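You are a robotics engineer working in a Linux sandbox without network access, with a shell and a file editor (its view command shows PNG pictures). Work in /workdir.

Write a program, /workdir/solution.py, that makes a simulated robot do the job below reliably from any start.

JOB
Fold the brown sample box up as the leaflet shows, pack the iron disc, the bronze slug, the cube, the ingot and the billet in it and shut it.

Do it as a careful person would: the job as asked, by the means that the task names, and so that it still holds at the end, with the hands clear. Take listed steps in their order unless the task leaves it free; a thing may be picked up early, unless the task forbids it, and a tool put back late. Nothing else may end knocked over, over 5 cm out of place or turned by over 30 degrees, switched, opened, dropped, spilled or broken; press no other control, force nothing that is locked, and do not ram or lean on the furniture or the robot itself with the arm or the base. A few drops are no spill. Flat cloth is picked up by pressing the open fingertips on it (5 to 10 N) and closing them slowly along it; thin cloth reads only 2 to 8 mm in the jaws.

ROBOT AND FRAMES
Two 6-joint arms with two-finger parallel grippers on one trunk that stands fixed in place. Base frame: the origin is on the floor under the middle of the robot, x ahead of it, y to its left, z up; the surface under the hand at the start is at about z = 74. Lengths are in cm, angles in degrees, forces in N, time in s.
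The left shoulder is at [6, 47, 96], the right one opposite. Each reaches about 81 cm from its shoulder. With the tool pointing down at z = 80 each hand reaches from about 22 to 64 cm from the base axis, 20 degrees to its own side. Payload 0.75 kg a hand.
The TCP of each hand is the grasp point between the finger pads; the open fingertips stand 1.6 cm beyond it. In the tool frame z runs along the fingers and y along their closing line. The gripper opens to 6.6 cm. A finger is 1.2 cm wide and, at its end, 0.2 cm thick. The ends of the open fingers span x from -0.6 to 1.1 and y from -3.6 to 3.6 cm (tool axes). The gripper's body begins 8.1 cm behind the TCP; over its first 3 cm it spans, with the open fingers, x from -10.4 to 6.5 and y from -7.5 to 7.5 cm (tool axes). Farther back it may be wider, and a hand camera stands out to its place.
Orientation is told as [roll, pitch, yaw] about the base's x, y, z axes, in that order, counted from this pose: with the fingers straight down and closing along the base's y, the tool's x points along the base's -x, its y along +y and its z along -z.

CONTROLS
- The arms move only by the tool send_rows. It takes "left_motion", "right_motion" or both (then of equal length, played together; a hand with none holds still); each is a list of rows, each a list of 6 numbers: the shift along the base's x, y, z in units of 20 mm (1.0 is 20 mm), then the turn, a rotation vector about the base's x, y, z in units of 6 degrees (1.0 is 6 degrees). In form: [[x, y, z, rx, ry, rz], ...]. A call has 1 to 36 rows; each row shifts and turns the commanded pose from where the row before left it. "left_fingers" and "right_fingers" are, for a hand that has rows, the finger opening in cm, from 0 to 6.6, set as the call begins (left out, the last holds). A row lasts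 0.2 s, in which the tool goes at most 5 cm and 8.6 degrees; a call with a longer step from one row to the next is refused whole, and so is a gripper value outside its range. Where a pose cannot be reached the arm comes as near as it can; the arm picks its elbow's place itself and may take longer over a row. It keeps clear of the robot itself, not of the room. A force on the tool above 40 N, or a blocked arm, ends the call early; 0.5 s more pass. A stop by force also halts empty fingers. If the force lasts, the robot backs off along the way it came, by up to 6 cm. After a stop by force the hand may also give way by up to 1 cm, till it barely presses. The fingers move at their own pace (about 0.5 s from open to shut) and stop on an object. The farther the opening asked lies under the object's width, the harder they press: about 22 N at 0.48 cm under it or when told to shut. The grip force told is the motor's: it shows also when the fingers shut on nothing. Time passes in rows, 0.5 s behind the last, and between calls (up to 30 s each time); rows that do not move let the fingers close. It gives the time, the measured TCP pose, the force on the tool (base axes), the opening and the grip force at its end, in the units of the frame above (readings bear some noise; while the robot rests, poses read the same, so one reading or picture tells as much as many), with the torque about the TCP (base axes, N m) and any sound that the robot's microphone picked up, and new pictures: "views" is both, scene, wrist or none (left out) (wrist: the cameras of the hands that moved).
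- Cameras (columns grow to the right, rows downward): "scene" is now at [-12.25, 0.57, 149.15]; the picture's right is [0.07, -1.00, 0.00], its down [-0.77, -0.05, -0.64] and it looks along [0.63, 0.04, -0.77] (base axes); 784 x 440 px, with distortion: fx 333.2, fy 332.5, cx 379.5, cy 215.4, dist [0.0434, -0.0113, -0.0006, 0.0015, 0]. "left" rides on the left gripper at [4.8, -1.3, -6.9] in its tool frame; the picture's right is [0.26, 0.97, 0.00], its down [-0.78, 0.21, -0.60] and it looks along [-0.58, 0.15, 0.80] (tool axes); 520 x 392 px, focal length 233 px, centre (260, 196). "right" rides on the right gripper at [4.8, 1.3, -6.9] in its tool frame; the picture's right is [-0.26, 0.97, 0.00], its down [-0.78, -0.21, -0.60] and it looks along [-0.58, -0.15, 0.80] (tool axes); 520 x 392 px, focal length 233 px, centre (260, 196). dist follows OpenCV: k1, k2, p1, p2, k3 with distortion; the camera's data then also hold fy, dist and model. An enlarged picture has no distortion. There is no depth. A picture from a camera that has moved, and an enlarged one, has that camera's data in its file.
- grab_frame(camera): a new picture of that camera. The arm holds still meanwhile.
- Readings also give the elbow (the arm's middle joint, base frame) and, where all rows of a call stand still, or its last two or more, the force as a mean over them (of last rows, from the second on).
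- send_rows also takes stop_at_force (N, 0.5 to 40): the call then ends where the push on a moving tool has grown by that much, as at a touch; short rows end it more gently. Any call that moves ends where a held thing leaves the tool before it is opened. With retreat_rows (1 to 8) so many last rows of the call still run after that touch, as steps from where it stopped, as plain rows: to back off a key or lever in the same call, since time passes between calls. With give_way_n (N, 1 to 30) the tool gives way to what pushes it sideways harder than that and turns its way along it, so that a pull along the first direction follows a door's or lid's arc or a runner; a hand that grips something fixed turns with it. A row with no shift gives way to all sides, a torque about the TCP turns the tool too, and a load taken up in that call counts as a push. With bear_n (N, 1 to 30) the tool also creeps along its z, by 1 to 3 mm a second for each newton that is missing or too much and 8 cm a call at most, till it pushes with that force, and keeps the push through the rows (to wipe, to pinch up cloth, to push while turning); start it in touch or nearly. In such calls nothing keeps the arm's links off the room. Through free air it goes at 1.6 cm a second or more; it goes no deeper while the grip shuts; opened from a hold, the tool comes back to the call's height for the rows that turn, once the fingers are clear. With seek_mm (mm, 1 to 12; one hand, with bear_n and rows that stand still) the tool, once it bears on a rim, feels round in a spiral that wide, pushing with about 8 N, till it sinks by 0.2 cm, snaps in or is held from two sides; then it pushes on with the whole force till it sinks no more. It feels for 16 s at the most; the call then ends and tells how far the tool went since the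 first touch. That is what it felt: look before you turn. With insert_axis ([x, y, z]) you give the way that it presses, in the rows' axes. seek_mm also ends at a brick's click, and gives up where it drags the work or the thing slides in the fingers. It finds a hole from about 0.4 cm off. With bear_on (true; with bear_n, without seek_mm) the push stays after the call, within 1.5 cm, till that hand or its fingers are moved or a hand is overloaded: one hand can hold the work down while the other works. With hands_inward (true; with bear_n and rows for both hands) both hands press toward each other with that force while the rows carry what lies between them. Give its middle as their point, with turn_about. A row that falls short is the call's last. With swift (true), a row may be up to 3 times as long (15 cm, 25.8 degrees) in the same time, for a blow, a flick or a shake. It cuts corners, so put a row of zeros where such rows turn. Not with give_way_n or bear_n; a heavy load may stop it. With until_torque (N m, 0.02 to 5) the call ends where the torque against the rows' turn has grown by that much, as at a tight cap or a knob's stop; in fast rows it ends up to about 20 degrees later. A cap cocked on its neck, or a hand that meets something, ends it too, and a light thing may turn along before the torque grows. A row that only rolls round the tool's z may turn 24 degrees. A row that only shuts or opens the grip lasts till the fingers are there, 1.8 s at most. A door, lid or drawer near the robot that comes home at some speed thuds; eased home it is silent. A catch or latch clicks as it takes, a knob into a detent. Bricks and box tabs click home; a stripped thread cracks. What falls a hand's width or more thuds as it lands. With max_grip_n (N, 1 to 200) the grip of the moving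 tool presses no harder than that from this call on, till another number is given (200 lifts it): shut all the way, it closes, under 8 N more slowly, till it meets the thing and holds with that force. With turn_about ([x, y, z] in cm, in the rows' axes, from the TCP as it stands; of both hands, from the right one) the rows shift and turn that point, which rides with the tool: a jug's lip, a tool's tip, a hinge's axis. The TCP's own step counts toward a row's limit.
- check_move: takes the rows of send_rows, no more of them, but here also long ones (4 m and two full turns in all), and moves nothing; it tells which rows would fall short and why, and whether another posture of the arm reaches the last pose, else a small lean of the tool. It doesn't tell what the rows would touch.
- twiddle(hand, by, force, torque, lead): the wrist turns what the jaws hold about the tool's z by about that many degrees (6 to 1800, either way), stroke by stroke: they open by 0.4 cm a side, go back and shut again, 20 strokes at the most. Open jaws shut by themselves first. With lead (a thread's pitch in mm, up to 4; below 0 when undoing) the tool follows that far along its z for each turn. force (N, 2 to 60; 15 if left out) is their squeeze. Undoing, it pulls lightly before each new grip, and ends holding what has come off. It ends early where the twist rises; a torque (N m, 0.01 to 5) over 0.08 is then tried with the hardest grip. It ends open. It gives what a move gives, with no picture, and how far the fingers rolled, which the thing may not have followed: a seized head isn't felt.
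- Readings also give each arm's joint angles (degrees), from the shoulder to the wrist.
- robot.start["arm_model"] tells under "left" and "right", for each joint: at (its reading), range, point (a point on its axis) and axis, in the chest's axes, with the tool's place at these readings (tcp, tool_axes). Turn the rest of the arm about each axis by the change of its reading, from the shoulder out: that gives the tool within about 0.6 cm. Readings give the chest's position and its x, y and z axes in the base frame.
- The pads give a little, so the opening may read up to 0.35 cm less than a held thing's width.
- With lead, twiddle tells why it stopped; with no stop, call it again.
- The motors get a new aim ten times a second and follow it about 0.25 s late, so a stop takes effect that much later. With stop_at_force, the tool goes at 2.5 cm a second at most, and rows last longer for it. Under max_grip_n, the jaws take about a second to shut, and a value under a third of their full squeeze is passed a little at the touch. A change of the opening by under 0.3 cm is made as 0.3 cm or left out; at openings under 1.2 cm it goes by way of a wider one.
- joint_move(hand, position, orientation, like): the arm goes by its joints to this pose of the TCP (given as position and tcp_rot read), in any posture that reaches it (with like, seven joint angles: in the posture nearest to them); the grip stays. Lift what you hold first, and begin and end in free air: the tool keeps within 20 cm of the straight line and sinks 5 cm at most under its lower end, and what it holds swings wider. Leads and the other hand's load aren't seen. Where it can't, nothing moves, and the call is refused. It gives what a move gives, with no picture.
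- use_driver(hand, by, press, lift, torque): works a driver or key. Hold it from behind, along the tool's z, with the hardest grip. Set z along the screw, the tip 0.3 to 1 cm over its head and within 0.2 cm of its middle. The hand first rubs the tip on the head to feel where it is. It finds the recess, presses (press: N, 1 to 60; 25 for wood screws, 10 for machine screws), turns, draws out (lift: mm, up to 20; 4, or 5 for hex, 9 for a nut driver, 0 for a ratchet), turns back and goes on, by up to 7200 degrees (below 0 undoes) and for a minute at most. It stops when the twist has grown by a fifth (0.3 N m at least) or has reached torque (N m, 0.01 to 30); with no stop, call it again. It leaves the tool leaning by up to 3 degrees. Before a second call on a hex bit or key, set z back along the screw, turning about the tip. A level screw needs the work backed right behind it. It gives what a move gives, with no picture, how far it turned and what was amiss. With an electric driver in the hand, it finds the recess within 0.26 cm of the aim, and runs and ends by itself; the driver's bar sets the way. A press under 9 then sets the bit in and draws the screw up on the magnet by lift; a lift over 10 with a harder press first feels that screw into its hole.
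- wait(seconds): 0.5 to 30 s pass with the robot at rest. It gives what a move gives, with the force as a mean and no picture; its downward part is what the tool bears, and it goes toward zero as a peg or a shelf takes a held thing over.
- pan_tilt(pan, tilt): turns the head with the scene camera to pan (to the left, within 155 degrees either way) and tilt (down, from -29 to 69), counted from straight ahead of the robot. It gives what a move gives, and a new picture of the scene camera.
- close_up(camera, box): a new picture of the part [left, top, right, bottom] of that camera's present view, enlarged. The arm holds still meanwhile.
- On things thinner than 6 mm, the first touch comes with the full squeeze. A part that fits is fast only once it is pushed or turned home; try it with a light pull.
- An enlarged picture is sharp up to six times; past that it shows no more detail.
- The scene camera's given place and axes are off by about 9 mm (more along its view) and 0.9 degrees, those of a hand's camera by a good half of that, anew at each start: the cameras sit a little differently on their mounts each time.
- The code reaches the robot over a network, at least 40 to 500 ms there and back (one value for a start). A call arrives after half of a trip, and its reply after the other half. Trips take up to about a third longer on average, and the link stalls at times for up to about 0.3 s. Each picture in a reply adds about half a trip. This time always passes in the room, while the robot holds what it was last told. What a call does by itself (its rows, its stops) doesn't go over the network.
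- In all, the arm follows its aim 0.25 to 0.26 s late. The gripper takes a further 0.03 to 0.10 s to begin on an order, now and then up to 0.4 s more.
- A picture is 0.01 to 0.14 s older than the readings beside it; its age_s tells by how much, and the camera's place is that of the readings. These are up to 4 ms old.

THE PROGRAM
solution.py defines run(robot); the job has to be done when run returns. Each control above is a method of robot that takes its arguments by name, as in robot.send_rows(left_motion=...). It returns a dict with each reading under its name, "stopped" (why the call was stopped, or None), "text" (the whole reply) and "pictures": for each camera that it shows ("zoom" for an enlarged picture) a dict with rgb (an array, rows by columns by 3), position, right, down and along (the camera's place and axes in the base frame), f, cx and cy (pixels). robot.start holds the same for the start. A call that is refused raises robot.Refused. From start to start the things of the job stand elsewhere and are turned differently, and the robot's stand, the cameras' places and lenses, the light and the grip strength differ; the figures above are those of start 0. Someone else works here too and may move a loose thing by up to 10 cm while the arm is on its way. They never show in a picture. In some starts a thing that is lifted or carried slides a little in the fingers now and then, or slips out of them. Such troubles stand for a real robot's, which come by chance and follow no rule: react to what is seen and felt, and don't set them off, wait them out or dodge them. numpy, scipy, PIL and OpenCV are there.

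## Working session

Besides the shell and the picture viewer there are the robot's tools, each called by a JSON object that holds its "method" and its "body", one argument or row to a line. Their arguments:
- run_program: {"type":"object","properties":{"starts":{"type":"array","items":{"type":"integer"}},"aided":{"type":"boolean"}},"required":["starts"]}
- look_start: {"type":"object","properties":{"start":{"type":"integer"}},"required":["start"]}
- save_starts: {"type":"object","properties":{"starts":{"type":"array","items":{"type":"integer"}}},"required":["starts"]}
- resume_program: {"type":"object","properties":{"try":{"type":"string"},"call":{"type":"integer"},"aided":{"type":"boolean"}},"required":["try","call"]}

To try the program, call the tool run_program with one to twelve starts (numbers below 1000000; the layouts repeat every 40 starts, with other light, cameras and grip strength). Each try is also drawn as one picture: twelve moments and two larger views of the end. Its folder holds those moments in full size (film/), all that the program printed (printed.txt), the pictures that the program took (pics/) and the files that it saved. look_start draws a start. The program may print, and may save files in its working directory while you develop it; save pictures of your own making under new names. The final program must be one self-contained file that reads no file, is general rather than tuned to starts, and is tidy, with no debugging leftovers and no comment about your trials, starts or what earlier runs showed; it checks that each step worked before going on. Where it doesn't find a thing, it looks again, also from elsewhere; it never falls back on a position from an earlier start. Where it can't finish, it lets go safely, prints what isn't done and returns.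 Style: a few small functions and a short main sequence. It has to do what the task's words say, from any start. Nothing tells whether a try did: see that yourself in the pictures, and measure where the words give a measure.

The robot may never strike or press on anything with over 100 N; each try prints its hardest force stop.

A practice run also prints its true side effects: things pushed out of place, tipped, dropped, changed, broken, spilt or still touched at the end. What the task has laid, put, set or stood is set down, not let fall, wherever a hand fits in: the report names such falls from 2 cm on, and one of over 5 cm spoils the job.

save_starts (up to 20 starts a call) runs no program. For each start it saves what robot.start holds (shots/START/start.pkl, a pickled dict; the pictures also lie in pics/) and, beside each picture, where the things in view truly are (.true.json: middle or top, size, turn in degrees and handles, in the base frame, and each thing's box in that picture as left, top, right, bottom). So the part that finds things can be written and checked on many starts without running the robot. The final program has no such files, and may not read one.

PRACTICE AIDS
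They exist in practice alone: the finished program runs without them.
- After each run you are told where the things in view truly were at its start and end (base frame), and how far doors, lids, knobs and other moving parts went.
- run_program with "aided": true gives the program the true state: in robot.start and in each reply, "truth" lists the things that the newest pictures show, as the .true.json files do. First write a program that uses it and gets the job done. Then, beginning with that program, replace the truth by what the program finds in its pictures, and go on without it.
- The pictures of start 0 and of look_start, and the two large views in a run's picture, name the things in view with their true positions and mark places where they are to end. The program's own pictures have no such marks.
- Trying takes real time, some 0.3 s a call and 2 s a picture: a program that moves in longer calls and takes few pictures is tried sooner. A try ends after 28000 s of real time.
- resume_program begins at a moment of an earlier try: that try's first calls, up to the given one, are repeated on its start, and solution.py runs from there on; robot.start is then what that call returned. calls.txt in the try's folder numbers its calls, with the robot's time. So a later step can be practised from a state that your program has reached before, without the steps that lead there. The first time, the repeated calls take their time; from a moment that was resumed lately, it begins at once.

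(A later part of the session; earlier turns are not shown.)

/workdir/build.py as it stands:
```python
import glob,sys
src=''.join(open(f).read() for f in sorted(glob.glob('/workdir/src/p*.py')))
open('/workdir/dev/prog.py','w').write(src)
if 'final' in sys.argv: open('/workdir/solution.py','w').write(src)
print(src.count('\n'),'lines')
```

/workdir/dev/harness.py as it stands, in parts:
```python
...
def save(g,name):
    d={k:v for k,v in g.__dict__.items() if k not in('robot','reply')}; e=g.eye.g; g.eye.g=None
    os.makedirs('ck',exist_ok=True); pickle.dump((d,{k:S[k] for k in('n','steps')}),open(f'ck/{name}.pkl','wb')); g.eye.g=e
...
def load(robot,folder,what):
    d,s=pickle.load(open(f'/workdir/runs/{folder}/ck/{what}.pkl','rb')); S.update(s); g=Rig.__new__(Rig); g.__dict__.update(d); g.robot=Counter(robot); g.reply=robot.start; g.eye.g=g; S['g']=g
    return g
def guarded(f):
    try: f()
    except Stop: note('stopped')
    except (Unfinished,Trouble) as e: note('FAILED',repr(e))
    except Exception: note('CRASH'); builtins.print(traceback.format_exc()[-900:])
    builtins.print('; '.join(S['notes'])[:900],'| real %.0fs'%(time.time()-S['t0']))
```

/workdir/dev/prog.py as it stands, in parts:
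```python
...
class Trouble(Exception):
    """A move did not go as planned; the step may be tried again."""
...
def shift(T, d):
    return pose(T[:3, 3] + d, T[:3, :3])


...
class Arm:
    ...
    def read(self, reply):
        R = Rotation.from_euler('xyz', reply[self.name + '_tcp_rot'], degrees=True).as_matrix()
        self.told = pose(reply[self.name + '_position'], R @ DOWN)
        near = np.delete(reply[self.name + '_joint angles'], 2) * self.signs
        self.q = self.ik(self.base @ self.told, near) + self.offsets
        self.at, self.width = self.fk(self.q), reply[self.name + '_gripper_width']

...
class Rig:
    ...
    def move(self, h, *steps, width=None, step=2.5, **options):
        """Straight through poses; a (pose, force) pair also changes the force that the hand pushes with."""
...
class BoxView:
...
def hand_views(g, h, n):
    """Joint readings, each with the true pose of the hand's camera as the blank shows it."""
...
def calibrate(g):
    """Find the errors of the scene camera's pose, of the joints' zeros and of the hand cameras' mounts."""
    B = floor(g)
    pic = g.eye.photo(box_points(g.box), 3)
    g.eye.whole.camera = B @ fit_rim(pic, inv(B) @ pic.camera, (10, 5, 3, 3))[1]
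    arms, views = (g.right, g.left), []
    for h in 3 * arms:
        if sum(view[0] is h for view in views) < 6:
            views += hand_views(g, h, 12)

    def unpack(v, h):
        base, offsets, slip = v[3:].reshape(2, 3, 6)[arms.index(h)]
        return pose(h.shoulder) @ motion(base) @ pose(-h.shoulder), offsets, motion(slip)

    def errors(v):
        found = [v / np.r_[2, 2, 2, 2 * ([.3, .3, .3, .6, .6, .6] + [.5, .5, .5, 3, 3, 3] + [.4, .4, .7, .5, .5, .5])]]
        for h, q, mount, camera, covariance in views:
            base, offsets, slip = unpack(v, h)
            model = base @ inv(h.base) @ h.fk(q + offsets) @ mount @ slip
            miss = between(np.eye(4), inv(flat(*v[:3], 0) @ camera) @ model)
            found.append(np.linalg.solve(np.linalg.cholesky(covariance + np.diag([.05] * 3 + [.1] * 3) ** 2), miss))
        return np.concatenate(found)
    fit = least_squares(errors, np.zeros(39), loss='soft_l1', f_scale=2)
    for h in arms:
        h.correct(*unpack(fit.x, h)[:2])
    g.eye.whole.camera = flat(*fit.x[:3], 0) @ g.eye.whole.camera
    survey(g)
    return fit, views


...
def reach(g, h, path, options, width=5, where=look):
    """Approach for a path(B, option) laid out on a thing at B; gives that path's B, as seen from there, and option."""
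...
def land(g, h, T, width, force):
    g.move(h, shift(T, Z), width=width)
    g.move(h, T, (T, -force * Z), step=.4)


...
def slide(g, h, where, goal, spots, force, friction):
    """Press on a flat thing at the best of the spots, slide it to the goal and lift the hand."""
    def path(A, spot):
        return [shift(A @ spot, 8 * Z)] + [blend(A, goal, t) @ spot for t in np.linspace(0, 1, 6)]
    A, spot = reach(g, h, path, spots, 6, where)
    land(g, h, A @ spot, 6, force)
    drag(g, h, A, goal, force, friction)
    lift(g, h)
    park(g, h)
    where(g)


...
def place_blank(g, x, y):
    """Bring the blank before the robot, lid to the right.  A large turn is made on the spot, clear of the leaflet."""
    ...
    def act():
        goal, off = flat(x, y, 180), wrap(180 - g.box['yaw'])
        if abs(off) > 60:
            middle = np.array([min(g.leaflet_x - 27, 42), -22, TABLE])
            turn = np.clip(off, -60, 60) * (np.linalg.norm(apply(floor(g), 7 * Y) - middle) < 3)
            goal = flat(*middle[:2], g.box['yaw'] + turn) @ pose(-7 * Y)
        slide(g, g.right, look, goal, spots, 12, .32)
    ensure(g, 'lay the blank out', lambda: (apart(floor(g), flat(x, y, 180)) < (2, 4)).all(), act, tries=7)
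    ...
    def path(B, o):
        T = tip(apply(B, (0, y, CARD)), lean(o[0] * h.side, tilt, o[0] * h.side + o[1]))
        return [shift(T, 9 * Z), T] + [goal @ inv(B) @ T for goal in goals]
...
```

{"method": "run_program", "body": {
  "starts": [3,6,8,18],
  "aided": true
}}

```text
start 3: the program ran to its end; ended at 236 s after 190 calls; force stops 0; side effects: samples tray was pushed out of place; picture: runs/090_start3/film.png
truly, at the start (base frame, cm): brown sample box middle [32.6, -16.5, 74.1], turned -147.0 degrees; iron disc middle [35.2, 9.7, 75.9], turned -151.0 degrees; brown sample box inside top [32.7, -16.6, 74.3], turned -147.0 degrees; bronze slug middle [38.4, 18.1, 75.9], turned -144.0 degrees; cube middle [29.7, 16.0, 76.0], turned -137.0 degrees; ingot middle [32.9, 24.4, 75.9], turned -130.0 degrees; billet middle [24.1, 22.3, 75.9], turned -123.0 degrees; brown sample box front wall middle [26.9, -7.7, 74.1], turned to -0.0 degrees (shut 90.0, open 0.0); brown sample box wall top middle [25.5, -5.5, 74.1], turned to -0.0 degrees (shut 90.0, open 0.0); brown sample box inner wall middle [24.2, -3.4, 74.1], turned to 0.0 degrees (shut 90.0, open 0.0); brown sample box left front ear middle [36.4, -1.3, 74.1], turned to -0.0 degrees (shut 90.0, open 0.0); round robin board middle [32.6, 18.7, 74.5], turned -139.0 degrees; brown sample box left side middle [42.2, -10.3, 74.1], turned to 0.0 degrees (shut 90.0, open 0.0); brown sample box right front ear middle [17.2, -13.6, 74.1], turned to -0.0 degrees (shut 90.0, open 0.0); brown sample box right side middle [23.0, -22.6, 74.1], turned to 0.0 degrees (shut 90.0, open 0.0); brown sample box back wall middle [38.2, -25.2, 74.1], turned to -0.0 degrees (shut 90.0, open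 0.0)
truly, at the end (base frame, cm): brown sample box middle [38.5, -7.3, 74.1], turned -176.0 degrees; iron disc middle [44.8, 24.2, 75.9], turned -145.0 degrees; brown sample box inside top [38.5, -7.4, 74.3], turned -176.0 degrees; bronze slug middle [47.2, 33.0, 75.9], turned -138.0 degrees; cube middle [38.6, 30.0, 76.0], turned -131.0 degrees; ingot middle [41.0, 38.7, 75.9], turned -124.0 degrees; billet middle [32.5, 35.7, 75.9], turned -117.0 degrees; brown sample box lid flap middle [40.6, -37.0, 74.2], turned to 0.0 degrees (shut 90.0, open 0.0); brown sample box right lid wing middle [29.5, -28.6, 74.2], turned to 0.0 degrees (shut 90.0, open 0.0); round robin board middle [41.3, 33.0, 74.5], turned -133.0 degrees; brown sample box lid middle [39.9, -27.5, 74.1], turned to -0.0 degrees (shut 90.0, open 0.0); brown sample box right back ear middle [27.8, -18.4, 74.2], turned to 0.0 degrees (shut 90.0, open 0.0); brown sample box left lid wing middle [50.3, -27.1, 74.2], turned to 0.1 degrees (shut 90.0, open 0.0); brown sample box back wall middle [39.2, -17.7, 74.1], turned to 0.0 degrees (shut 90.0, open 0.0)
truly, parts that move: brown sample box front wall turns from 90 (shut) to 0 (open) degrees: -0 at the start, -0 to -0 on the way, 0 at the end; brown sample box wall top turns from 90 (shut) to 0 (open) degrees: -0 at the start, -0 to -0 on the way, 0 at the end; brown sample box inner wall turns from 90 (shut) to 0 (open) degrees: 0 at the start, 0 to 0 on the way, 0 at the end; brown sample box left front ear turns from 90 (shut) to 0 (open) degrees: -0 at the start, -0 to -0 on the way, 0 at the end; brown sample box left side turns from 90 (shut) to 0 (open) degrees: 0 at the start, 0 to 0 on the way, 0 at the end; brown sample box right front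 ear turns from 90 (shut) to 0 (open) degrees: -0 at the start, -0 to -0 on the way, 0 at the end; brown sample box right side turns from 90 (shut) to 0 (open) degrees: 0 at the start, 0 to 0 on the way, 0 at the end; brown sample box back wall turns from 90 (shut) to 0 (open) degrees: -0 at the start, -0 to -0 on the way, 0 at the end
#98 retry lay the blank out; #109 retry lay the blank out; #120 retry lay the blank out | real 252s

start 6: the program ran to its end; ended at 224 s after 190 calls; force stops 0; side effects: samples tray was pushed out of place; picture: runs/090_start6/film.png
truly, at the start (base frame, cm): brown sample box middle [45.3, -25.9, 74.1], turned 130.0 degrees; iron disc middle [56.1, 12.7, 75.9], turned -25.0 degrees; brown sample box inside top [45.1, -26.0, 74.3], turned 130.0 degrees; bronze slug middle [47.3, 10.4, 75.9], turned -18.0 degrees; cube middle [54.1, 4.5, 76.0], turned -11.0 degrees; ingot middle [45.4, 2.2, 75.9], turned -4.0 degrees; billet middle [52.2, -3.7, 75.9], turned 3.0 degrees; brown sample box right back ear middle [30.0, -23.7, 74.1], turned to 0.0 degrees (shut 90.0, open 0.0); brown sample box right side middle [38.0, -17.1, 74.1], turned to 0.0 degrees (shut 90.0, open 0.0); brown sample box back wall middle [37.2, -32.5, 74.1], turned to -0.0 degrees (shut 90.0, open 0.0); brown sample box right lid wing middle [22.7, -31.0, 74.1], turned to 0.0 degrees (shut 90.0, open 0.0); round robin board middle [50.2, 5.3, 74.5], turned -13.0 degrees; brown sample box lid middle [29.6, -38.8, 74.1], turned to 0.0 degrees (shut 90.0, open 0.0); brown sample box right front ear middle [46.2, -10.3, 74.1], turned to -0.0 degrees (shut 90.0, open 0.0); brown sample box front wall middle [53.3, -19.2, 74.1], turned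 to -0.0 degrees (shut 90.0, open 0.0); brown sample box left back ear middle [44.5, -41.3, 74.1], turned to 0.0 degrees (shut 90.0, open 0.0)
truly, at the end (base frame, cm): brown sample box middle [38.3, -6.9, 74.2], turned 175.0 degrees; iron disc middle [50.5, 38.7, 75.9], turned -24.0 degrees; brown sample box inside top [38.3, -7.1, 74.3], turned 175.0 degrees; bronze slug middle [41.8, 36.2, 75.9], turned -17.0 degrees; cube middle [48.8, 30.4, 76.0], turned -10.0 degrees; ingot middle [40.1, 28.0, 75.9], turned -3.0 degrees; billet middle [47.0, 22.2, 75.9], turned 4.0 degrees; brown sample box lid flap middle [35.9, -36.6, 74.2], turned to 0.0 degrees (shut 90.0, open 0.0); brown sample box right lid wing middle [26.2, -26.6, 74.2], turned to 0.1 degrees (shut 90.0, open 0.0); brown sample box lid middle [36.6, -27.2, 74.1], turned to 0.0 degrees (shut 90.0, open 0.0); round robin board middle [44.8, 31.2, 74.5], turned -12.0 degrees; brown sample box left lid wing middle [47.0, -28.3, 74.2], turned to 0.1 degrees (shut 90.0, open 0.0); brown sample box right back ear middle [26.1, -16.3, 74.2], turned to 0.0 degrees (shut 90.0, open 0.0); brown sample box back wall middle [37.4, -17.3, 74.2], turned to -0.0 degrees (shut 90.0, open 0.0)
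truly, parts that move: brown sample box right back ear turns from 90 (shut) to 0 (open) degrees: 0 at the start, 0 to 0 on the way, 0 at the end; brown sample box right side turns from 90 (shut) to 0 (open) degrees: 0 at the start, 0 to 0 on the way, 0 at the end; brown sample box back wall turns from 90 (shut) to 0 (open) degrees: -0 at the start, -0 to -0 on the way, -0 at the end; brown sample box right lid wing turns from 90 (shut) to 0 (open) degrees: 0 at the start, 0 to 0.1 on the way, 0.1 at the end; brown sample box lid turns from 90 (shut) to 0 (open) degrees: 0 at the start, 0 to 0 on the way, 0 at the end; brown sample box right front ear turns from 90 (shut) to 0 (open) degrees: -0 at the start, -0 to -0 on the way, 0 at the end; brown sample box front wall turns from 90 (shut) to 0 (open) degrees: -0 at the start, -0 to -0 on the way, 0 at the end; brown sample box left back ear turns from 90 (shut) to 0 (open) degrees: 0 at the start, 0 to 0.1 on the way, 0.1 at the end
#98 retry lay the blank out; #109 retry lay the blank out; #120 retry lay the blank out | real 254s

start 8: the program ran to its end; ended at 200 s after 164 calls; force stops 0; side effects: samples tray was pushed out of place; picture: runs/090_start8/film.png
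truly, at the start (base frame, cm): brown sample box middle [37.6, -32.4, 74.1], turned 17.0 degrees; iron disc middle [51.7, 9.2, 75.9], turned -113.0 degrees; brown sample box inside top [37.6, -32.2, 74.3], turned 17.0 degrees; bronze slug middle [49.1, 17.8, 75.9], turned -106.0 degrees; cube middle [43.5, 10.7, 76.0], turned -99.0 degrees; ingot middle [40.8, 19.4, 75.9], turned -92.0 degrees; billet middle [35.2, 12.3, 75.9], turned -85.0 degrees; brown sample box right side middle [48.5, -28.9, 74.1], turned to 0.0 degrees (shut 90.0, open 0.0); round robin board middle [44.1, 14.7, 74.5], turned -101.0 degrees; brown sample box right back ear middle [45.4, -19.1, 74.1], turned to 0.0 degrees (shut 90.0, open 0.0); brown sample box back wall middle [34.5, -22.4, 74.1], turned to -0.0 degrees (shut 90.0, open 0.0); brown sample box right front ear middle [51.7, -39.1, 74.1], turned to -0.0 degrees (shut 90.0, open 0.0); brown sample box front wall middle [40.8, -42.3, 74.1], turned to -0.0 degrees (shut 90.0, open 0.0); brown sample box lid flap middle [28.7, -3.9, 74.1], turned to 0.0 degrees (shut 90.0, open 0.0); brown sample box wall top middle [41.5, -44.8, 74.1], turned to -0.0 degrees (shut 90.0, open 0.0); brown sample box right lid wing middle [41.4, -9.6, 74.1], turned to 0.0 degrees (shut 90.0, open 0.0)
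truly, at the end (base frame, cm): brown sample box middle [37.0, -20.6, 74.2], turned 50.0 degrees; iron disc middle [51.6, 23.2, 75.9], turned -111.0 degrees; brown sample box inside top [36.8, -20.5, 74.3], turned 50.0 degrees; bronze slug middle [48.7, 31.7, 75.9], turned -104.0 degrees; cube middle [43.3, 24.5, 76.0], turned -97.0 degrees; ingot middle [40.4, 33.0, 75.9], turned -90.0 degrees; billet middle [35.0, 25.7, 75.9], turned -83.0 degrees; brown sample box left front ear middle [37.7, -36.2, 74.2], turned to 0.0 degrees (shut 90.0, open 0.0); brown sample box left side middle [29.6, -29.3, 74.2], turned to 0.0 degrees (shut 90.0, open 0.0); brown sample box left back ear middle [21.7, -22.5, 74.2], turned to 0.1 degrees (shut 90.0, open 0.0); round robin board middle [43.8, 28.4, 74.5], turned -99.0 degrees; brown sample box front wall middle [44.9, -27.3, 74.2], turned to 0.0 degrees (shut 90.0, open 0.0); brown sample box wall top middle [46.9, -29.0, 74.2], turned to 0.0 degrees (shut 90.0, open 0.0); brown sample box inner wall middle [48.8, -30.6, 74.2], turned to 0.0 degrees (shut 90.0, open 0.0); brown sample box back wall middle [29.0, -13.8, 74.2], turned to -0.0 degrees (shut 90.0, open 0.0); brown sample box left lid wing middle [14.5, -15.1, 74.2], turned to 0.0 degrees (shut 90.0, open 0.0)
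truly, parts that move: brown sample box right side turns from 90 (shut) to 0 (open) degrees: 0 at the start, 0 to 0 on the way, 0 at the end; brown sample box right back ear turns from 90 (shut) to 0 (open) degrees: 0 at the start, 0 to 0 on the way, 0 at the end; brown sample box back wall turns from 90 (shut) to 0 (open) degrees: -0 at the start, -0 to -0 on the way, -0 at the end; brown sample box right front ear turns from 90 (shut) to 0 (open) degrees: -0 at the start, -0 to -0 on the way, 0 at the end; brown sample box front wall turns from 90 (shut) to 0 (open) degrees: -0 at the start, -0 to -0 on the way, 0 at the end; brown sample box lid flap turns from 90 (shut) to 0 (open) degrees: 0 at the start, 0 to 0 on the way, 0 at the end; brown sample box wall top turns from 90 (shut) to 0 (open) degrees: -0 at the start, -0 to -0 on the way, 0 at the end; brown sample box right lid wing turns from 90 (shut) to 0 (open) degrees: 0 at the start, 0 to 0.1 on the way, 0.1 at the end
#98 retry lay the blank out; #109 retry lay the blank out; #120 retry lay the blank out; #131 retry lay the blank out; #142 retry lay the blank out; #153 retry lay the blank out; #164 FAILED Unfinished('lay the blank out') | real 235s

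start 18: the program ran to its end; ended at 324 s after 192 calls; force stops 1, the hardest at 43 N; side effects: samples tray was pushed out of place; picture: runs/090_start18/film.png
truly, at the start (base frame, cm): brown sample box middle [35.9, -24.2, 74.1], turned 161.0 degrees; iron disc middle [32.8, 13.0, 75.9], turned 74.0 degrees; brown sample box inside top [35.9, -24.4, 74.3], turned 161.0 degrees; bronze slug middle [36.5, 4.7, 75.9], turned 81.0 degrees; cube middle [41.2, 12.4, 76.0], turned 88.0 degrees; ingot middle [44.9, 4.2, 75.9], turned 95.0 degrees; billet middle [49.6, 11.9, 75.9], turned 102.0 degrees; brown sample box right side middle [25.1, -20.6, 74.1], turned to 0.0 degrees (shut 90.0, open 0.0); brown sample box right front ear middle [28.5, -10.4, 74.1], turned to -0.0 degrees (shut 90.0, open 0.0); brown sample box front wall middle [39.2, -14.3, 74.1], turned to -0.0 degrees (shut 90.0, open 0.0); brown sample box wall top middle [40.1, -11.9, 74.1], turned to -0.0 degrees (shut 90.0, open 0.0); brown sample box inner wall middle [40.9, -9.5, 74.1], turned to 0.0 degrees (shut 90.0, open 0.0); round robin board middle [41.0, 8.4, 74.5], turned 86.0 degrees; brown sample box right back ear middle [21.8, -30.4, 74.1], turned to 0.0 degrees (shut 90.0, open 0.0); brown sample box back wall middle [32.6, -34.1, 74.1], turned to -0.0 degrees (shut 90.0, open 0.0); brown sample box left side middle [46.7, -27.8, 74.1], turned to 0.0 degrees (shut 90.0, open 0.0)
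truly, at the end (base frame, cm): brown sample box middle [37.9, -7.5, 74.2], turned -179.0 degrees; iron disc middle [33.1, 31.5, 75.9], turned 74.0 degrees; brown sample box inside top [37.9, -7.7, 74.3], turned -179.0 degrees; bronze slug middle [36.8, 23.2, 75.9], turned 81.0 degrees; cube middle [44.5, 28.7, 76.0], turned 90.0 degrees; ingot middle [45.2, 22.6, 75.9], turned 95.0 degrees; billet middle [49.9, 30.4, 75.9], turned 102.0 degrees; brown sample box lid flap middle [38.4, -37.3, 74.2], turned to 0.0 degrees (shut 90.0, open 0.0); brown sample box right lid wing middle [27.8, -28.3, 74.2], turned to 0.0 degrees (shut 90.0, open 0.0); brown sample box lid middle [38.2, -27.9, 74.1], turned to 0.0 degrees (shut 90.0, open 0.0); round robin board middle [41.4, 26.9, 74.5], turned 86.0 degrees; brown sample box right back ear middle [26.7, -18.1, 74.2], turned to 0.0 degrees (shut 90.0, open 0.0); brown sample box left lid wing middle [48.7, -28.0, 74.2], turned to 0.0 degrees (shut 90.0, open 0.0); brown sample box back wall middle [38.1, -18.0, 74.2], turned to -0.0 degrees (shut 90.0, open 0.0)
truly, parts that move: brown sample box right side turns from 90 (shut) to 0 (open) degrees: 0 at the start, 0 to 0.1 on the way, 0.1 at the end; brown sample box right front ear turns from 90 (shut) to 0 (open) degrees: -0 at the start, -0 to -0 on the way, 0 at the end; brown sample box front wall turns from 90 (shut) to 0 (open) degrees: -0 at the start, -0 to 0.2 on the way, 0.2 at the end; brown sample box wall top turns from 90 (shut) to 0 (open) degrees: -0 at the start, -0 to -0 on the way, 0 at the end; brown sample box inner wall turns from 90 (shut) to 0 (open) degrees: 0 at the start, 0 to 0 on the way, 0 at the end; brown sample box right back ear turns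 from 90 (shut) to 0 (open) degrees: 0 at the start, 0 to 0 on the way, 0 at the end; brown sample box back wall turns from 90 (shut) to 0 (open) degrees: -0 at the start, -0 to -0 on the way, -0 at the end; brown sample box left side turns from 90 (shut) to 0 (open) degrees: 0 at the start, 0 to 0 on the way, 0 at the end
#79 slide the board aside: stopped in row 7 (left hand): the force on the tool passed its limit at 43 N (the readi; #91 retry slide the board aside; #122 retry lay the blank out | real 298s
```

```bash
cd /workdir; for s in 3 6 8 18; do echo == $s; grep -A3 CAL runs/090_start$s/log.txt | grep -v '^--'; done; awk -F'[# ]' '$2>=66 && $2<=135' runs/090_start6/log.txt | cut -c1-170 | grep -v "join\|lift\|board"
```

```text
== 3
#67 CAL 24 [-0.13 -1.29 -0.81] 
 [ 0.05 -0.08  0.05 -0.04 -0.18 -0.31 -0.22  0.42 -0.05  0.67  3.79 -3.33  0.01 -0.11  0.27 -0.45  0.7   0.32] 
 [-0.05  0.11  0.09 -0.21  0.44  0.02  0.01 -0.25  0.06 -1.53  0.87  0.42  0.06 -0.11 -0.79  0.03 -0.19 -0.13] 
 rms [0.34 0.9  0.56 0.59 0.68 0.52 0.48 0.8  0.37 0.68 0.65 0.57 0.31 0.37 0.37 0.5  0.34 0.12 0.29 0.29 0.49 0.3  0.29 0.28] leaflet 55.5
#190 CAL 24 [ 0.16  0.04 -0.08] 
 [ 0.06 -0.04 -0.06 -0.06 -0.27 -0.4  -0.27  0.26  0.07  0.69  3.77 -3.33  0.02 -0.13  0.26 -0.52  0.71  0.33] 
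 [-0.06  0.04 -0.02 -0.14  0.21 -0.01 -0.01 -0.25  0.06 -1.56  0.94  0.31  0.05 -0.09 -0.86  0.03 -0.18 -0.14] 
 rms [0.6  0.73 0.91 0.34 0.39 0.56 0.59 0.5  0.7  0.45 1.   0.42 0.23 0.36 0.31 0.22 0.19 0.21 0.28 0.31 0.32 0.5  0.07 0.27] leaflet 55.5
== 6
#67 CAL 24 [0.93 0.21 0.06] 
 [-0.09  0.02 -0.   -0.1  -0.86  0.43  0.29  0.73  0.06 -0.33 -2.42  5.44 -0.06  0.61 -1.21 -0.34  0.06  0.2 ] 
 [ 0.07 -0.02 -0.29 -0.14  0.03  0.12  0.09 -0.01 -0.24  1.14  1.43 -3.19  0.43 -0.15  0.2   0.16  0.1  -0.08] 
 rms [0.54 0.2  0.5  0.5  0.43 0.46 0.52 0.6  0.3  0.31 0.42 0.79 0.22 0.22 0.24 0.18 0.48 0.35 0.39 0.19 0.46 0.21 0.47 0.39] leaflet 67.0
#190 CAL 24 [ 0.07  0.12 -0.04] 
 [-0.08  0.1  -0.11 -0.08 -0.84  0.42  0.29  0.47  0.22 -0.36 -2.45  5.45 -0.03  0.57 -1.21 -0.37  0.02  0.17] 
 [ 0.08 -0.1  -0.04 -0.    0.14  0.14  0.1   0.01 -0.28  1.19  1.47 -3.2   0.41 -0.13  0.15  0.18  0.12 -0.06] 
 rms [0.76 0.57 0.6  0.22 0.33 0.37 0.25 0.29 0.39 0.37 0.85 0.86 0.42 0.36 0.36 0.34 0.47 0.25 0.27 0.14 0.3  0.21 0.35 0.13] leaflet 67.0
== 8
#68 CAL 24 [-0.41 -0.33  1.43] 
 [-0.01  0.01  0.04 -0.24 -0.06 -0.02 -0.02  0.2  -0.25 -0.49  0.57  0.52  0.34  0.21  0.33  0.22  0.28  0.17] 
 [ 0.02 -0.01  0.02  0.12  0.48 -0.   -0.   -0.31 -0.24 -0.67 -0.52 -2.09  0.27 -0.03 -0.09 -0.28  0.27  0.09] 
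 rms [0.34 0.47 0.99 0.67 0.84 1.01 0.62 0.56 0.37 0.38 0.25 0.79 0.43 0.44 0.6  0.45 0.36 0.17 0.8  0.43 0.33 0.41 0.64 0.28] leaflet 57.5
== 18
#67 CAL 24 [-0.9  -1.25  0.77] 
 [ 0.01 -0.08 -0.01  0.4   0.1  -0.24 -0.17 -0.3   0.68  1.75 -0.57 -3.66 -0.22 -0.31 -0.27 -0.06  0.2   0.05] 
 [ 0.01  0.11 -0.04 -0.07 -0.14  0.18  0.12 -0.07  0.3  -0.81  0.64 -1.5   0.12  0.15  1.27 -0.19 -0.15 -0.18] 
 rms [0.36 0.55 0.29 0.75 0.32 0.48 0.34 0.28 0.23 0.28 0.25 0.45 0.53 0.25 0.27 0.17 0.15 0.19 0.29 0.26 0.28 0.23 0.2  0.29] leaflet 56.0
#192 CAL 24 [-0.   -0.01  0.07] 
 [ 0.01 -0.04  0.02  0.33  0.11 -0.25 -0.17 -0.26  0.67  1.78 -0.57 -3.74 -0.22 -0.26 -0.28 -0.    0.18  0.02] 
 [-0.01  0.04  0.05  0.25  0.12  0.18  0.13 -0.17  0.05 -0.87  0.77 -1.52  0.13  0.19  1.19 -0.21 -0.14 -0.18] 
 rms [ 0.66  0.59  0.2   0.43  0.59  0.8   0.7   0.46  0.29  0.21  0.64  0.77  0.32  0.22  0.63  0.36  0.25  0.53  0.55  0.58  0.39 17.35  0.26  0.25] leaflet 56.0
#67 look 45.7 -25.3 130.2 d[0.42 0.56 0.21] mis 0.0 0.3s
#67 CAL 24 [0.93 0.21 0.06] 
#68 sample iron disc [55.98 13.12 75.  ] [-0.12  0.42]
#69 sample bronze slug [47.28 10.72 75.  ] [-0.02  0.32]
#70 sample cube [54.08  4.92 75.  ] [-0.02  0.42]
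#71 sample ingot [45.38  2.62 75.  ] [-0.02  0.42]
#72 sample billet [52.28 -3.18 75.  ] [0.08 0.52]
#75   margins l [-99. -99. -99. -99. -99. -99. -99. -99.  11.  12.  12.  11.] [ -36.   40.   76.  -26.   42. -127.]
#78     send l land e [-0.3 -0.1 -0.2] F [ 1. -1.  0.] w 6.01 at [49.9  7.6 77.1]
#79     send l land e [-0.2 -0.1  0.1] F [ 2. -4. 19.] w 6.01 at [50.1  7.6 76.4]
#80     send l drag e [0.4 0.6 0. ] F [  7. -10.  25.] w 6.01 at [44.3 33.6 76.3]
#81     send l drag e [-0.  0.  0.] F [ 2. -1. 24.] w 6.01 at [44.3 33.6 76.3]
#86 STEP lay the blank out t=94
#87 look 45.7 -25.4 130.2 d[0.43 0.54 0.17] mis 0.0 0.3s
#88   margins r [-4. 18. 20. 20. 20. 20.  6. -1. 20. 20. 20. 11.] [  15.   18.  113.    1.   50. -115.]
#89 look 45.7 -25.4 130.2 d[0.43 0.54 0.16] mis 0.0 0.3s
#90     send r land e [-0.1  0.1 -0. ] F [2. 0. 1.] w 6.01 at [ 42.  -37.1  77. ]
#91     send r land e [-0.1  0.  -0.1] F [ 2.  0. 15.] w 5.97 at [ 42.  -37.1  75.9]
#92     send r drag e [-0.4 -0.4 -0.1] F [-6. -8. 17.] w 6.11 at [ 44.3 -17.8  75.9]
#93     send r drag e [-0.   0.  -0.1] F [ 5.  3. 17.] w 6.07 at [ 44.3 -17.7  75.9]
#97 look 43.0 -8.2 135.1 d[  0.58   0.63 -25.91] mis 302.2 0.3s
#98 look 42.7 -8.4 161.6 d[0.28 0.39 0.59] mis 1.6 0.3s
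#98 RETRY lay the blank out
#99 look 42.6 -8.4 161.5 d[0.24 0.4  0.55] mis 0.0 0.3s
#100   margins r [-4. 18. 20. 20. 20. 20.  6.  6. 20. 20. 20. 20.] [  33.   34.   85.    1.   62. -128.]
#101 look 42.6 -8.4 161.6 d[0.23 0.38 0.57] mis 1.3 0.3s
#102     send r land e [-0.1  0.  -0. ] F [1. 1. 0.] w 6.01 at [ 45.6 -20.4  77. ]
#103     send r land e [-0.1 -0.  -0.1] F [-1. -2. 13.] w 6.01 at [ 45.5 -20.4  75.9]
#104     send r drag e [-0.3 -0.2 -0.1] F [-4. -9. 17.] w 6.07 at [ 44.3 -17.6  75.9]
#105     send r drag e [-0.   0.1 -0.1] F [ 5.  4. 18.] w 6.01 at [ 44.3 -17.5  75.9]
#109 look 40.5 -6.4 168.6 d[0.2  0.35 0.64] mis 0.0 0.3s
#109 RETRY lay the blank out
#110 look 40.5 -6.4 168.7 d[0.19 0.35 0.66] mis 0.1 0.3s
#111   margins r [-4. 18. 20. 20. 20. 20.  6.  6. 20. 20. 20. 20.] [  36.   35.   82.    1.   64. -132.]
#112 look 40.5 -6.4 168.6 d[0.19 0.34 0.65] mis 0.7 0.3s
#113     send r land e [-0.1  0.  -0. ] F [1. 1. 2.] w 6.01 at [ 44.8 -17.9  77. ]
#114     send r land e [-0.1 -0.  -0.1] F [-2. -4. 14.] w 5.97 at [ 44.8 -17.9  75.9]
#115     send r drag e [-0.3 -0.  -0.1] F [ 3. -5. 17.] w 6.04 at [ 44.4 -17.4  75.9]
#116     send r drag e [-0.   0.  -0.1] F [ 5.  2. 15.] w 6.04 at [ 44.4 -17.4  75.9]
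#120 look 40.0 -6.1 170.7 d[0.26 0.35 0.74] mis 0.1 0.3s
#120 RETRY lay the blank out
#121 look 40.0 -6.2 170.8 d[0.26 0.34 0.75] mis 0.2 0.4s
#122   margins r [-4. 18. 20. 20. 20. 20.  6.  6. 20. 20. 20. 20.] [  37.   35.   82.    1.   63. -134.]
#123 look 40.0 -6.2 170.7 d[0.26 0.34 0.74] mis 0.6 0.4s
#124     send r land e [-0.1 -0.  -0.1] F [2. 0. 1.] w 6.01 at [ 44.7 -17.5  76.8]
#125     send r land e [-0.2 -0.  -0.1] F [ 5.  1. 14.] w 6.01 at [ 44.7 -17.5  75.9]
#126     send r drag e [-0.3 -0.1 -0.1] F [ 4. -4. 16.] w 5.97 at [ 44.4 -17.5  75.9]
#127     send r drag e [-0.  -0.  -0.1] F [ 6.  2. 16.] w 5.97 at [ 44.4 -17.5  75.9]
#131 look 38.5 -6.6 176.0 d[0.22 0.35 1.01] mis 0.3 0.4s
#133     send r grip e [-0.2 -0.1  0.2] F [4. 0. 2.] w 6.6 at [ 25.8 -44.1 106.2]
```

```bash
cd /workdir; awk -F'[# ]' '$2>=66 && $2<=92' runs/090_start18/log.txt | cut -c1-190 ; grep "look\|margins" runs/090_start8/log.txt | tail -22 | cut -c1-150
```

```text
#67 look 35.7 -24.0 161.5 d[-0.19  0.19  0.47] mis 0.3 0.3s
#67 CAL 24 [-0.9  -1.25  0.77] 
#67 STEP slide the board aside t=104
#68 sample iron disc [32.54 12.98 75.  ] [-0.26 -0.02]
#69 sample bronze slug [36.14  4.78 75.  ] [-0.36  0.08]
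#70 sample cube [40.94 12.48 75.  ] [-0.26  0.08]
#71 sample ingot [44.54  4.18 75.  ] [-0.36 -0.02]
#72 sample billet [49.24 11.88 75.  ] [-0.36 -0.02]
#74 board [40.92  8.44] 86 ?
#75     join l travel e [ 0.  0. -0.] F [-3.  4.  2.] w 6.6 at [41.   9.8 84.7]
#75   margins l [20. 20. 20. 20. -3. 19. 20. 20. 16. 17. 20. 20.] [ -47.   39.   73.    0.   68. -149.]
#77 board [40.94  8.44] 86 [-0.06  0.04]
#78     send l land e [ 0.2 -0.2  0.9] F [-1.  1. 16.] w 5.96 at [41.2  9.6 78.6]
#79 STOP send_rows stopped in row 7 (left hand): the force on the tool passed its limit at 43 N (the readings are from after the stop); the commanded pose is now the measured one
#79 PRINT slide the board aside: stopped in row 7 (left hand): the force on the tool passed its limit at 43 N (the readings are from after the stop); the commanded pose is now the measured o
#80     send r let_go e [-0.5 -0.1  0.1] F [0. 0. 0.] w 6.6 at [ 25.4 -43.8 105.9]
#81     send r grip e [-0.5 -0.1  0.1] F [ 1. -0. -0.] w 6.6 at [ 25.4 -43.8 105.9]
#82     join r let_go e [-0.5 -0.1  0.1] F [ 0.  0. -0.] w 6.6 at [ 25.4 -43.8 105.9]
#83     join r travel e [-0.2 -0.   0.1] F [-3. -0. -3.] w 6.6 at [ 25.8 -44.  106.1]
#84     send l let_go e [ 0. -0.  0.] F [-2.  2.  0.] w 6.0 at [41.5  9.3 78.6]
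#85     send l grip e [ 0. -0.  0.] F [-0.  1. -1.] w 6.6 at [41.5  9.3 78.6]
#86     send l let_go e [ 0.4 -0.4  1.1] F [ 1.  0. -3.] w 6.6 at [41.8  9.  84.6]
#87     send l lift e [ 0.4 -0.4  1.1] F [ 1.  0. -2.] w 6.6 at [41.8  9.  85.6]
#88     send l lift e [ 0.3 -0.4  1.1] F [ 0. -0. -3.] w 6.6 at [41.7  9.  90.7]
#89     join l let_go e [ 0.1 -0.2  0.6] F [ 5. -5. -0.] w 6.6 at [41.5  9.2 90.2]
#90     join l travel e [-0.1 -0.   0.1] F [ 3. -1.  1.] w 6.6 at [ 25.9  44.  106.1]
#91 look 35.7 -24.0 161.4 d[-0.2   0.18  0.42] mis 0.4 0.3s
#91 RETRY slide the board aside
#92 sample iron disc [32.54 12.98 75.  ] [-0.26 -0.02]
#101 look 33.8 -29.4 19.4 d[-0.01 -0.05 -0.64] mis 0.0 0.3s
#109 look 33.2 -23.0 34.7 d[ 0.22 -0.11 -0.26] mis 0.1 0.3s
#110 look 33.1 -23.0 34.5 d[ 0.09 -0.14 -0.49] mis 0.0 0.3s
#111   margins r [ 20.   8. -29. -29.  -0. -10.  20.  20. -29. -29.  -8. -14.] [53. 29. 92.  0. 59. 19.]
#112 look 33.1 -23.1 34.5 d[ 0.09 -0.15 -0.51] mis 0.0 0.3s
#120 look 33.9 -27.3 33.3 d[-0.   -0.14 -0.66] mis 0.0 0.3s
#121 look 33.9 -27.4 33.4 d[-0.   -0.16 -0.61] mis 0.0 0.3s
#122   margins r [-19. -19. -29. -29. -19. -21.  -7. -11. -29. -29.  -8. -11.] [ 39.  23. 102.   0.  55.   6.]
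#123 look 33.9 -27.4 33.4 d[-0.01 -0.16 -0.64] mis 0.0 0.3s
#131 look 33.7 -23.5 41.8 d[ 0.09 -0.21 -0.23] mis 0.0 0.3s
#132 look 33.6 -23.5 41.7 d[ 0.05 -0.16 -0.31] mis 0.0 0.3s
#133   margins r [ 20.   3. -29. -29.  -5. -13.  20.  14. -29. -29.  -8. -15.] [54. 28. 94.  0. 58. 12.]
#134 look 33.7 -23.5 41.7 d[ 0.05 -0.17 -0.29] mis 0.0 0.3s
#142 look 34.7 -26.9 40.9 d[ 0.02 -0.12 -0.08] mis 0.0 0.3s
#143 look 34.7 -26.9 40.9 d[ 0.03 -0.14 -0.14] mis 0.0 0.3s
#144   margins r [-24. -23. -29. -29. -21. -22. -12. -11. -29. -29.  -9. -11.] [ 40.  13. 118.   0.  48.  -1.]
#145 look 34.7 -26.9 40.9 d[-0.   -0.13 -0.14] mis 0.0 0.3s
#153 look 36.5 -24.6 44.9 d[-0.   -0.18 -0.12] mis 0.1 0.3s
#154 look 36.5 -24.6 44.8 d[-0.02 -0.16 -0.15] mis 0.2 0.3s
#155   margins r [-26. -24. -27. -29. -19. -20. -14. -11. -22. -28.  -7. -11.] [ 41.  17. 111.   0.  51.  -4.]
#156 look 36.5 -24.5 44.9 d[-0.03 -0.15 -0.1 ] mis 0.1 0.3s
#164 look 37.0 -20.7 49.3 d[ 0.01 -0.14 -0.66] mis 0.2 0.3s
```

```bash
cd /workdir; ls -l --time-style=full-iso runs/090_start*/printed.txt | cut -c30-; grep STEP runs/090_start*/log.txt; grep "sample cube" runs/090_start18/log.txt
python3 - <<'E'
s=open('src/p5_moves.py').read()
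s=s.replace("""    g.move(h, shift(T, Z), width=width)
""","""    g.move(h, shift(T, Z), width=width, step=1.5)
    if h.at[2, 3] > T[2, 3] + 1.55:
        raise Trouble('something is under the fingers')
""")
s=s.replace("slide(g, g.right, look, goal, spots, 12, .32)","slide(g, g.right, look, goal, spots, 22, .32)")
s=s.replace("""    A, spot = reach(g, h, path, spots, 6, where)
    land(g, h, A @ spot, 6, force)""","""    A, spot = reach(g, h, path, spots, 6, where)
    land(g, h, A @ spot, 5.5, force)""")
open('src/p5_moves.py','w').write(s)
s=open('src/p4_calibrate.py').read()
s=s.replace("""    fit = least_squares(errors, np.zeros(39), loss='soft_l1', f_scale=2)
""","""    fit = least_squares(errors, least_squares(errors, np.zeros(39), loss='soft_l1').x, loss='cauchy', f_scale=3)
""").replace("hand_views(g, h, 12)","hand_views(g, h, 10)").replace("for view in views) < 6","for view in views) < 8")
open('src/p4_calibrate.py','w').write(s)
E
python3 build.py
cat > solution.py <<'E'
import sys; sys.path.insert(0,'/workdir/dev')
from harness import *
import prog
def run(robot):
    def main():
        g=load(robot,'090_start8','lay the blank out')
        place_blank(g,38,-7)
        save(g,'placed')
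    guarded(main)
E
```

```text
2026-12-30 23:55:08.024144659 +0000 runs/090_start18/printed.txt
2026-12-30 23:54:22.464142738 +0000 runs/090_start3/printed.txt
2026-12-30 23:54:24.528142825 +0000 runs/090_start6/printed.txt
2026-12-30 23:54:05.504142022 +0000 runs/090_start8/printed.txt
runs/090_start18/log.txt:#67 STEP slide the board aside t=104
runs/090_start18/log.txt:#110 STEP lay the blank out t=178
runs/090_start3/log.txt:#67 STEP slide the board aside t=73
runs/090_start3/log.txt:#86 STEP lay the blank out t=102
runs/090_start6/log.txt:#67 STEP slide the board aside t=67
runs/090_start6/log.txt:#86 STEP lay the blank out t=94
runs/090_start8/log.txt:#68 STEP slide the board aside t=71
runs/090_start8/log.txt:#87 STEP lay the blank out t=95
#70 sample cube [40.94 12.48 75.  ] [-0.26  0.08]
#94 sample cube [43.84 10.18 75.  ] [-0.36 -0.02]
1334 lines
```

{"method": "resume_program", "body": {
  "try": "090_start8",
  "call": 87,
  "aided": true
}}

```text
start 8: the program ran to its end; ended at 207 s after 78 calls; force stops 0; side effects: samples tray was pushed out of place; picture: runs/091_start8/film.png
truly, at the start (base frame, cm): brown sample box middle [37.6, -32.4, 74.1], turned 17.0 degrees; iron disc middle [51.7, 9.2, 75.9], turned -113.0 degrees; brown sample box inside top [37.6, -32.2, 74.3], turned 17.0 degrees; bronze slug middle [49.1, 17.8, 75.9], turned -106.0 degrees; cube middle [43.5, 10.7, 76.0], turned -99.0 degrees; ingot middle [40.8, 19.4, 75.9], turned -92.0 degrees; billet middle [35.2, 12.3, 75.9], turned -85.0 degrees; brown sample box right side middle [48.5, -28.9, 74.1], turned to 0.0 degrees (shut 90.0, open 0.0); round robin board middle [44.1, 14.7, 74.5], turned -101.0 degrees; brown sample box right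 back ear middle [45.4, -19.1, 74.1], turned to 0.0 degrees (shut 90.0, open 0.0); brown sample box back wall middle [34.5, -22.4, 74.1], turned to -0.0 degrees (shut 90.0, open 0.0); brown sample box right front ear middle [51.7, -39.1, 74.1], turned to -0.0 degrees (shut 90.0, open 0.0); brown sample box front wall middle [40.8, -42.3, 74.1], turned to -0.0 degrees (shut 90.0, open 0.0); brown sample box lid flap middle [28.7, -3.9, 74.1], turned to 0.0 degrees (shut 90.0, open 0.0); brown sample box wall top middle [41.5, -44.8, 74.1], turned to -0.0 degrees (shut 90.0, open 0.0); brown sample box right lid wing middle [41.4, -9.6, 74.1], turned to 0.0 degrees (shut 90.0, open 0.0)
truly, at the end (base frame, cm): brown sample box middle [35.0, -27.0, 74.2], turned 45.0 degrees; iron disc middle [51.6, 23.2, 75.9], turned -111.0 degrees; brown sample box inside top [34.9, -26.8, 74.3], turned 45.0 degrees; bronze slug middle [48.7, 31.7, 75.9], turned -104.0 degrees; cube middle [43.3, 24.5, 76.0], turned -97.0 degrees; ingot middle [40.4, 33.0, 75.9], turned -90.0 degrees; billet middle [35.0, 25.7, 75.9], turned -83.0 degrees; brown sample box left front ear middle [34.4, -42.6, 74.2], turned to 0.0 degrees (shut 90.0, open 0.0); brown sample box left side middle [26.8, -35.0, 74.2], turned to 0.1 degrees (shut 90.0, open 0.0); brown sample box left back ear middle [19.6, -27.6, 74.2], turned to 0.1 degrees (shut 90.0, open 0.0); brown sample box front wall middle [42.3, -34.4, 74.1], turned to 0.0 degrees (shut 90.0, open 0.0); brown sample box wall top middle [44.1, -36.2, 74.1], turned to 0.0 degrees (shut 90.0, open 0.0); brown sample box inner wall middle [45.9, -38.0, 74.2], turned to 0.0 degrees (shut 90.0, open 0.0); round robin board middle [43.8, 28.4,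 74.5], turned -99.0 degrees; brown sample box back wall middle [27.7, -19.5, 74.2], turned to -0.0 degrees (shut 90.0, open 0.0); brown sample box right front ear middle [50.6, -26.6, 74.2], turned to 0.0 degrees (shut 90.0, open 0.0)
truly, parts that move: brown sample box right side turns from 90 (shut) to 0 (open) degrees: 0 at the start, 0 to 0.1 on the way, 0.1 at the end; brown sample box right back ear turns from 90 (shut) to 0 (open) degrees: 0 at the start, 0 to 0.1 on the way, 0.1 at the end; brown sample box back wall turns from 90 (shut) to 0 (open) degrees: -0 at the start, -0 to -0 on the way, -0 at the end; brown sample box right front ear turns from 90 (shut) to 0 (open) degrees: -0 at the start, -0 to -0 on the way, 0 at the end; brown sample box front wall turns from 90 (shut) to 0 (open) degrees: -0 at the start, -0 to 0.1 on the way, 0 at the end; brown sample box lid flap turns from 90 (shut) to 0 (open) degrees: 0 at the start, 0 to 0 on the way, 0 at the end; brown sample box wall top turns from 90 (shut) to 0 (open) degrees: -0 at the start, -0 to -0 on the way, 0 at the end; brown sample box right lid wing turns from 90 (shut) to 0 (open) degrees: 0 at the start, 0 to 0.2 on the way, 0.2 at the end
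#98 retry lay the blank out; #110 retry lay the blank out; #121 retry lay the blank out; #132 retry lay the blank out; #143 retry lay the blank out; #154 retry lay the blank out; #165 FAILED Unfinished('lay the blank out') | real 194s
```

```bash
cd /workdir; d=$(ls -d runs/* | tail -1); echo $d; grep "look\|margins\|drag" $d/log.txt | cut -c1-150 | awk '!/look/ || !(n++%3)'
```

```text
runs/091_start8
#88 look 37.6 -32.4 17.2 d[-0.   -0.03  0.16] mis 0.0 0.3s
#89   margins r [ 20.  15. -23. -26.  11.  -8.  20.  20. -29. -29.   0.  -3.] [37. 27. 95.  0. 58. 20.]
#93     send r drag e [-0.3 -0.  -0.1] F [ 9. -3. 23.] w 5.45 at [ 36.3 -16.6  75.9]
#94     send r drag e [-0.1  0.  -0.1] F [ 7.  4. 21.] w 5.45 at [ 36.2 -16.6  75.9]
#99 look 33.0 -28.9 18.5 d[ 0.01 -0.02 -0.46] mis 0.0 0.3s
#100   margins r [ -7.  -9. -29. -29. -15. -17.   4. -10. -29. -29.  -4. -11.] [ 35.  21. 106.   0.  53.  17.]
#104     send r drag e [-0.4 -0.2 -0.1] F [  0. -11.  24.] w 5.55 at [ 35.5 -15.8  75.9]
#105     send r drag e [-0.   0.  -0.1] F [ 4.  3. 23.] w 5.54 at [ 35.5 -15.7  75.9]
#110 look 32.7 -21.0 31.2 d[ 0.14 -0.09  0.23] mis 1.1 0.3s
#112   margins r [ 20.  11. -29. -29.  -0. -11.  20.  20. -29. -29.  -9. -14.] [55. 32. 86.  0. 62. 23.]
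#116     send r drag e [-0.2 -0.2 -0.1] F [ 1. 12. 21.] w 5.62 at [ 34.9 -15.4  75.9]
#117     send r drag e [-0.  -0.  -0.1] F [ 4.  4. 18.] w 5.59 at [ 34.9 -15.4  75.9]
#121 look 33.5 -27.8 29.6 d[-0.02 -0.1  -0.44] mis 0.0 0.3s
#123   margins r [-17. -17. -29. -29. -18. -20.  -4. -11. -29. -29.  -7. -11.] [ 38.  22. 104.   0.  54.   9.]
#127     send r drag e [ 0.  -0.6 -0.1] F [  2. -14.  21.] w 5.58 at [ 34.6 -15.3  75.9]
#128     send r drag e [ 0.  -0.  -0.1] F [ 4.  4. 23.] w 5.55 at [ 34.6 -15.3  75.9]
#132 look 33.9 -23.5 38.7 d[ 0.45 -0.63 -0.25] mis 6.4 0.3s
#134   margins r [ 20.   5. -29. -29.  -3. -11.  20.  18. -29. -29.  -8. -14.] [54. 29. 93.  0. 59. 15.]
#138     send r drag e [-0.2 -0.  -0.1] F [-0. 12. 24.] w 5.57 at [ 33.9 -14.8  75.8]
#139     send r drag e [-0.  -0.  -0.1] F [ 6.  7. 21.] w 5.55 at [ 33.9 -14.8  75.9]
#143 look 34.4 -27.3 37.6 d[ 0.04 -0.14 -0.42] mis 0.0 0.3s
#145   margins r [-22. -21. -29. -29. -20. -22. -10. -11. -29. -29.  -9. -11.] [ 39.  23. 102.   0.  55.   1.]
#149     send r drag e [-0.  -0.2 -0.1] F [ 7. -8. 25.] w 5.55 at [ 33.5 -14.4  75.9]
#150     send r drag e [-0.   0.  -0.1] F [ 6.  5. 24.] w 5.45 at [ 33.4 -14.4  75.9]
#154 look 33.8 -23.1 45.7 d[ 0.09 -0.17 -0.32] mis 0.0 0.3s
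#156   margins r [ 20.  -1. -29. -29. -10. -17.  20.   8. -29. -29.  -9. -16.] [55. 27. 95.  1. 58.  9.]
#160     send r drag e [-0.2 -0.2 -0.1] F [-1. 11. 22.] w 5.62 at [ 33.  -14.6  75.9]
#161     send r drag e [-0.   0.  -0.1] F [ 3.  5. 20.] w 5.57 at [ 33.  -14.6  75.9]
#165 look 35.0 -27.1 44.3 d[-0.   -0.07 -0.69] mis 0.0 0.3s
```

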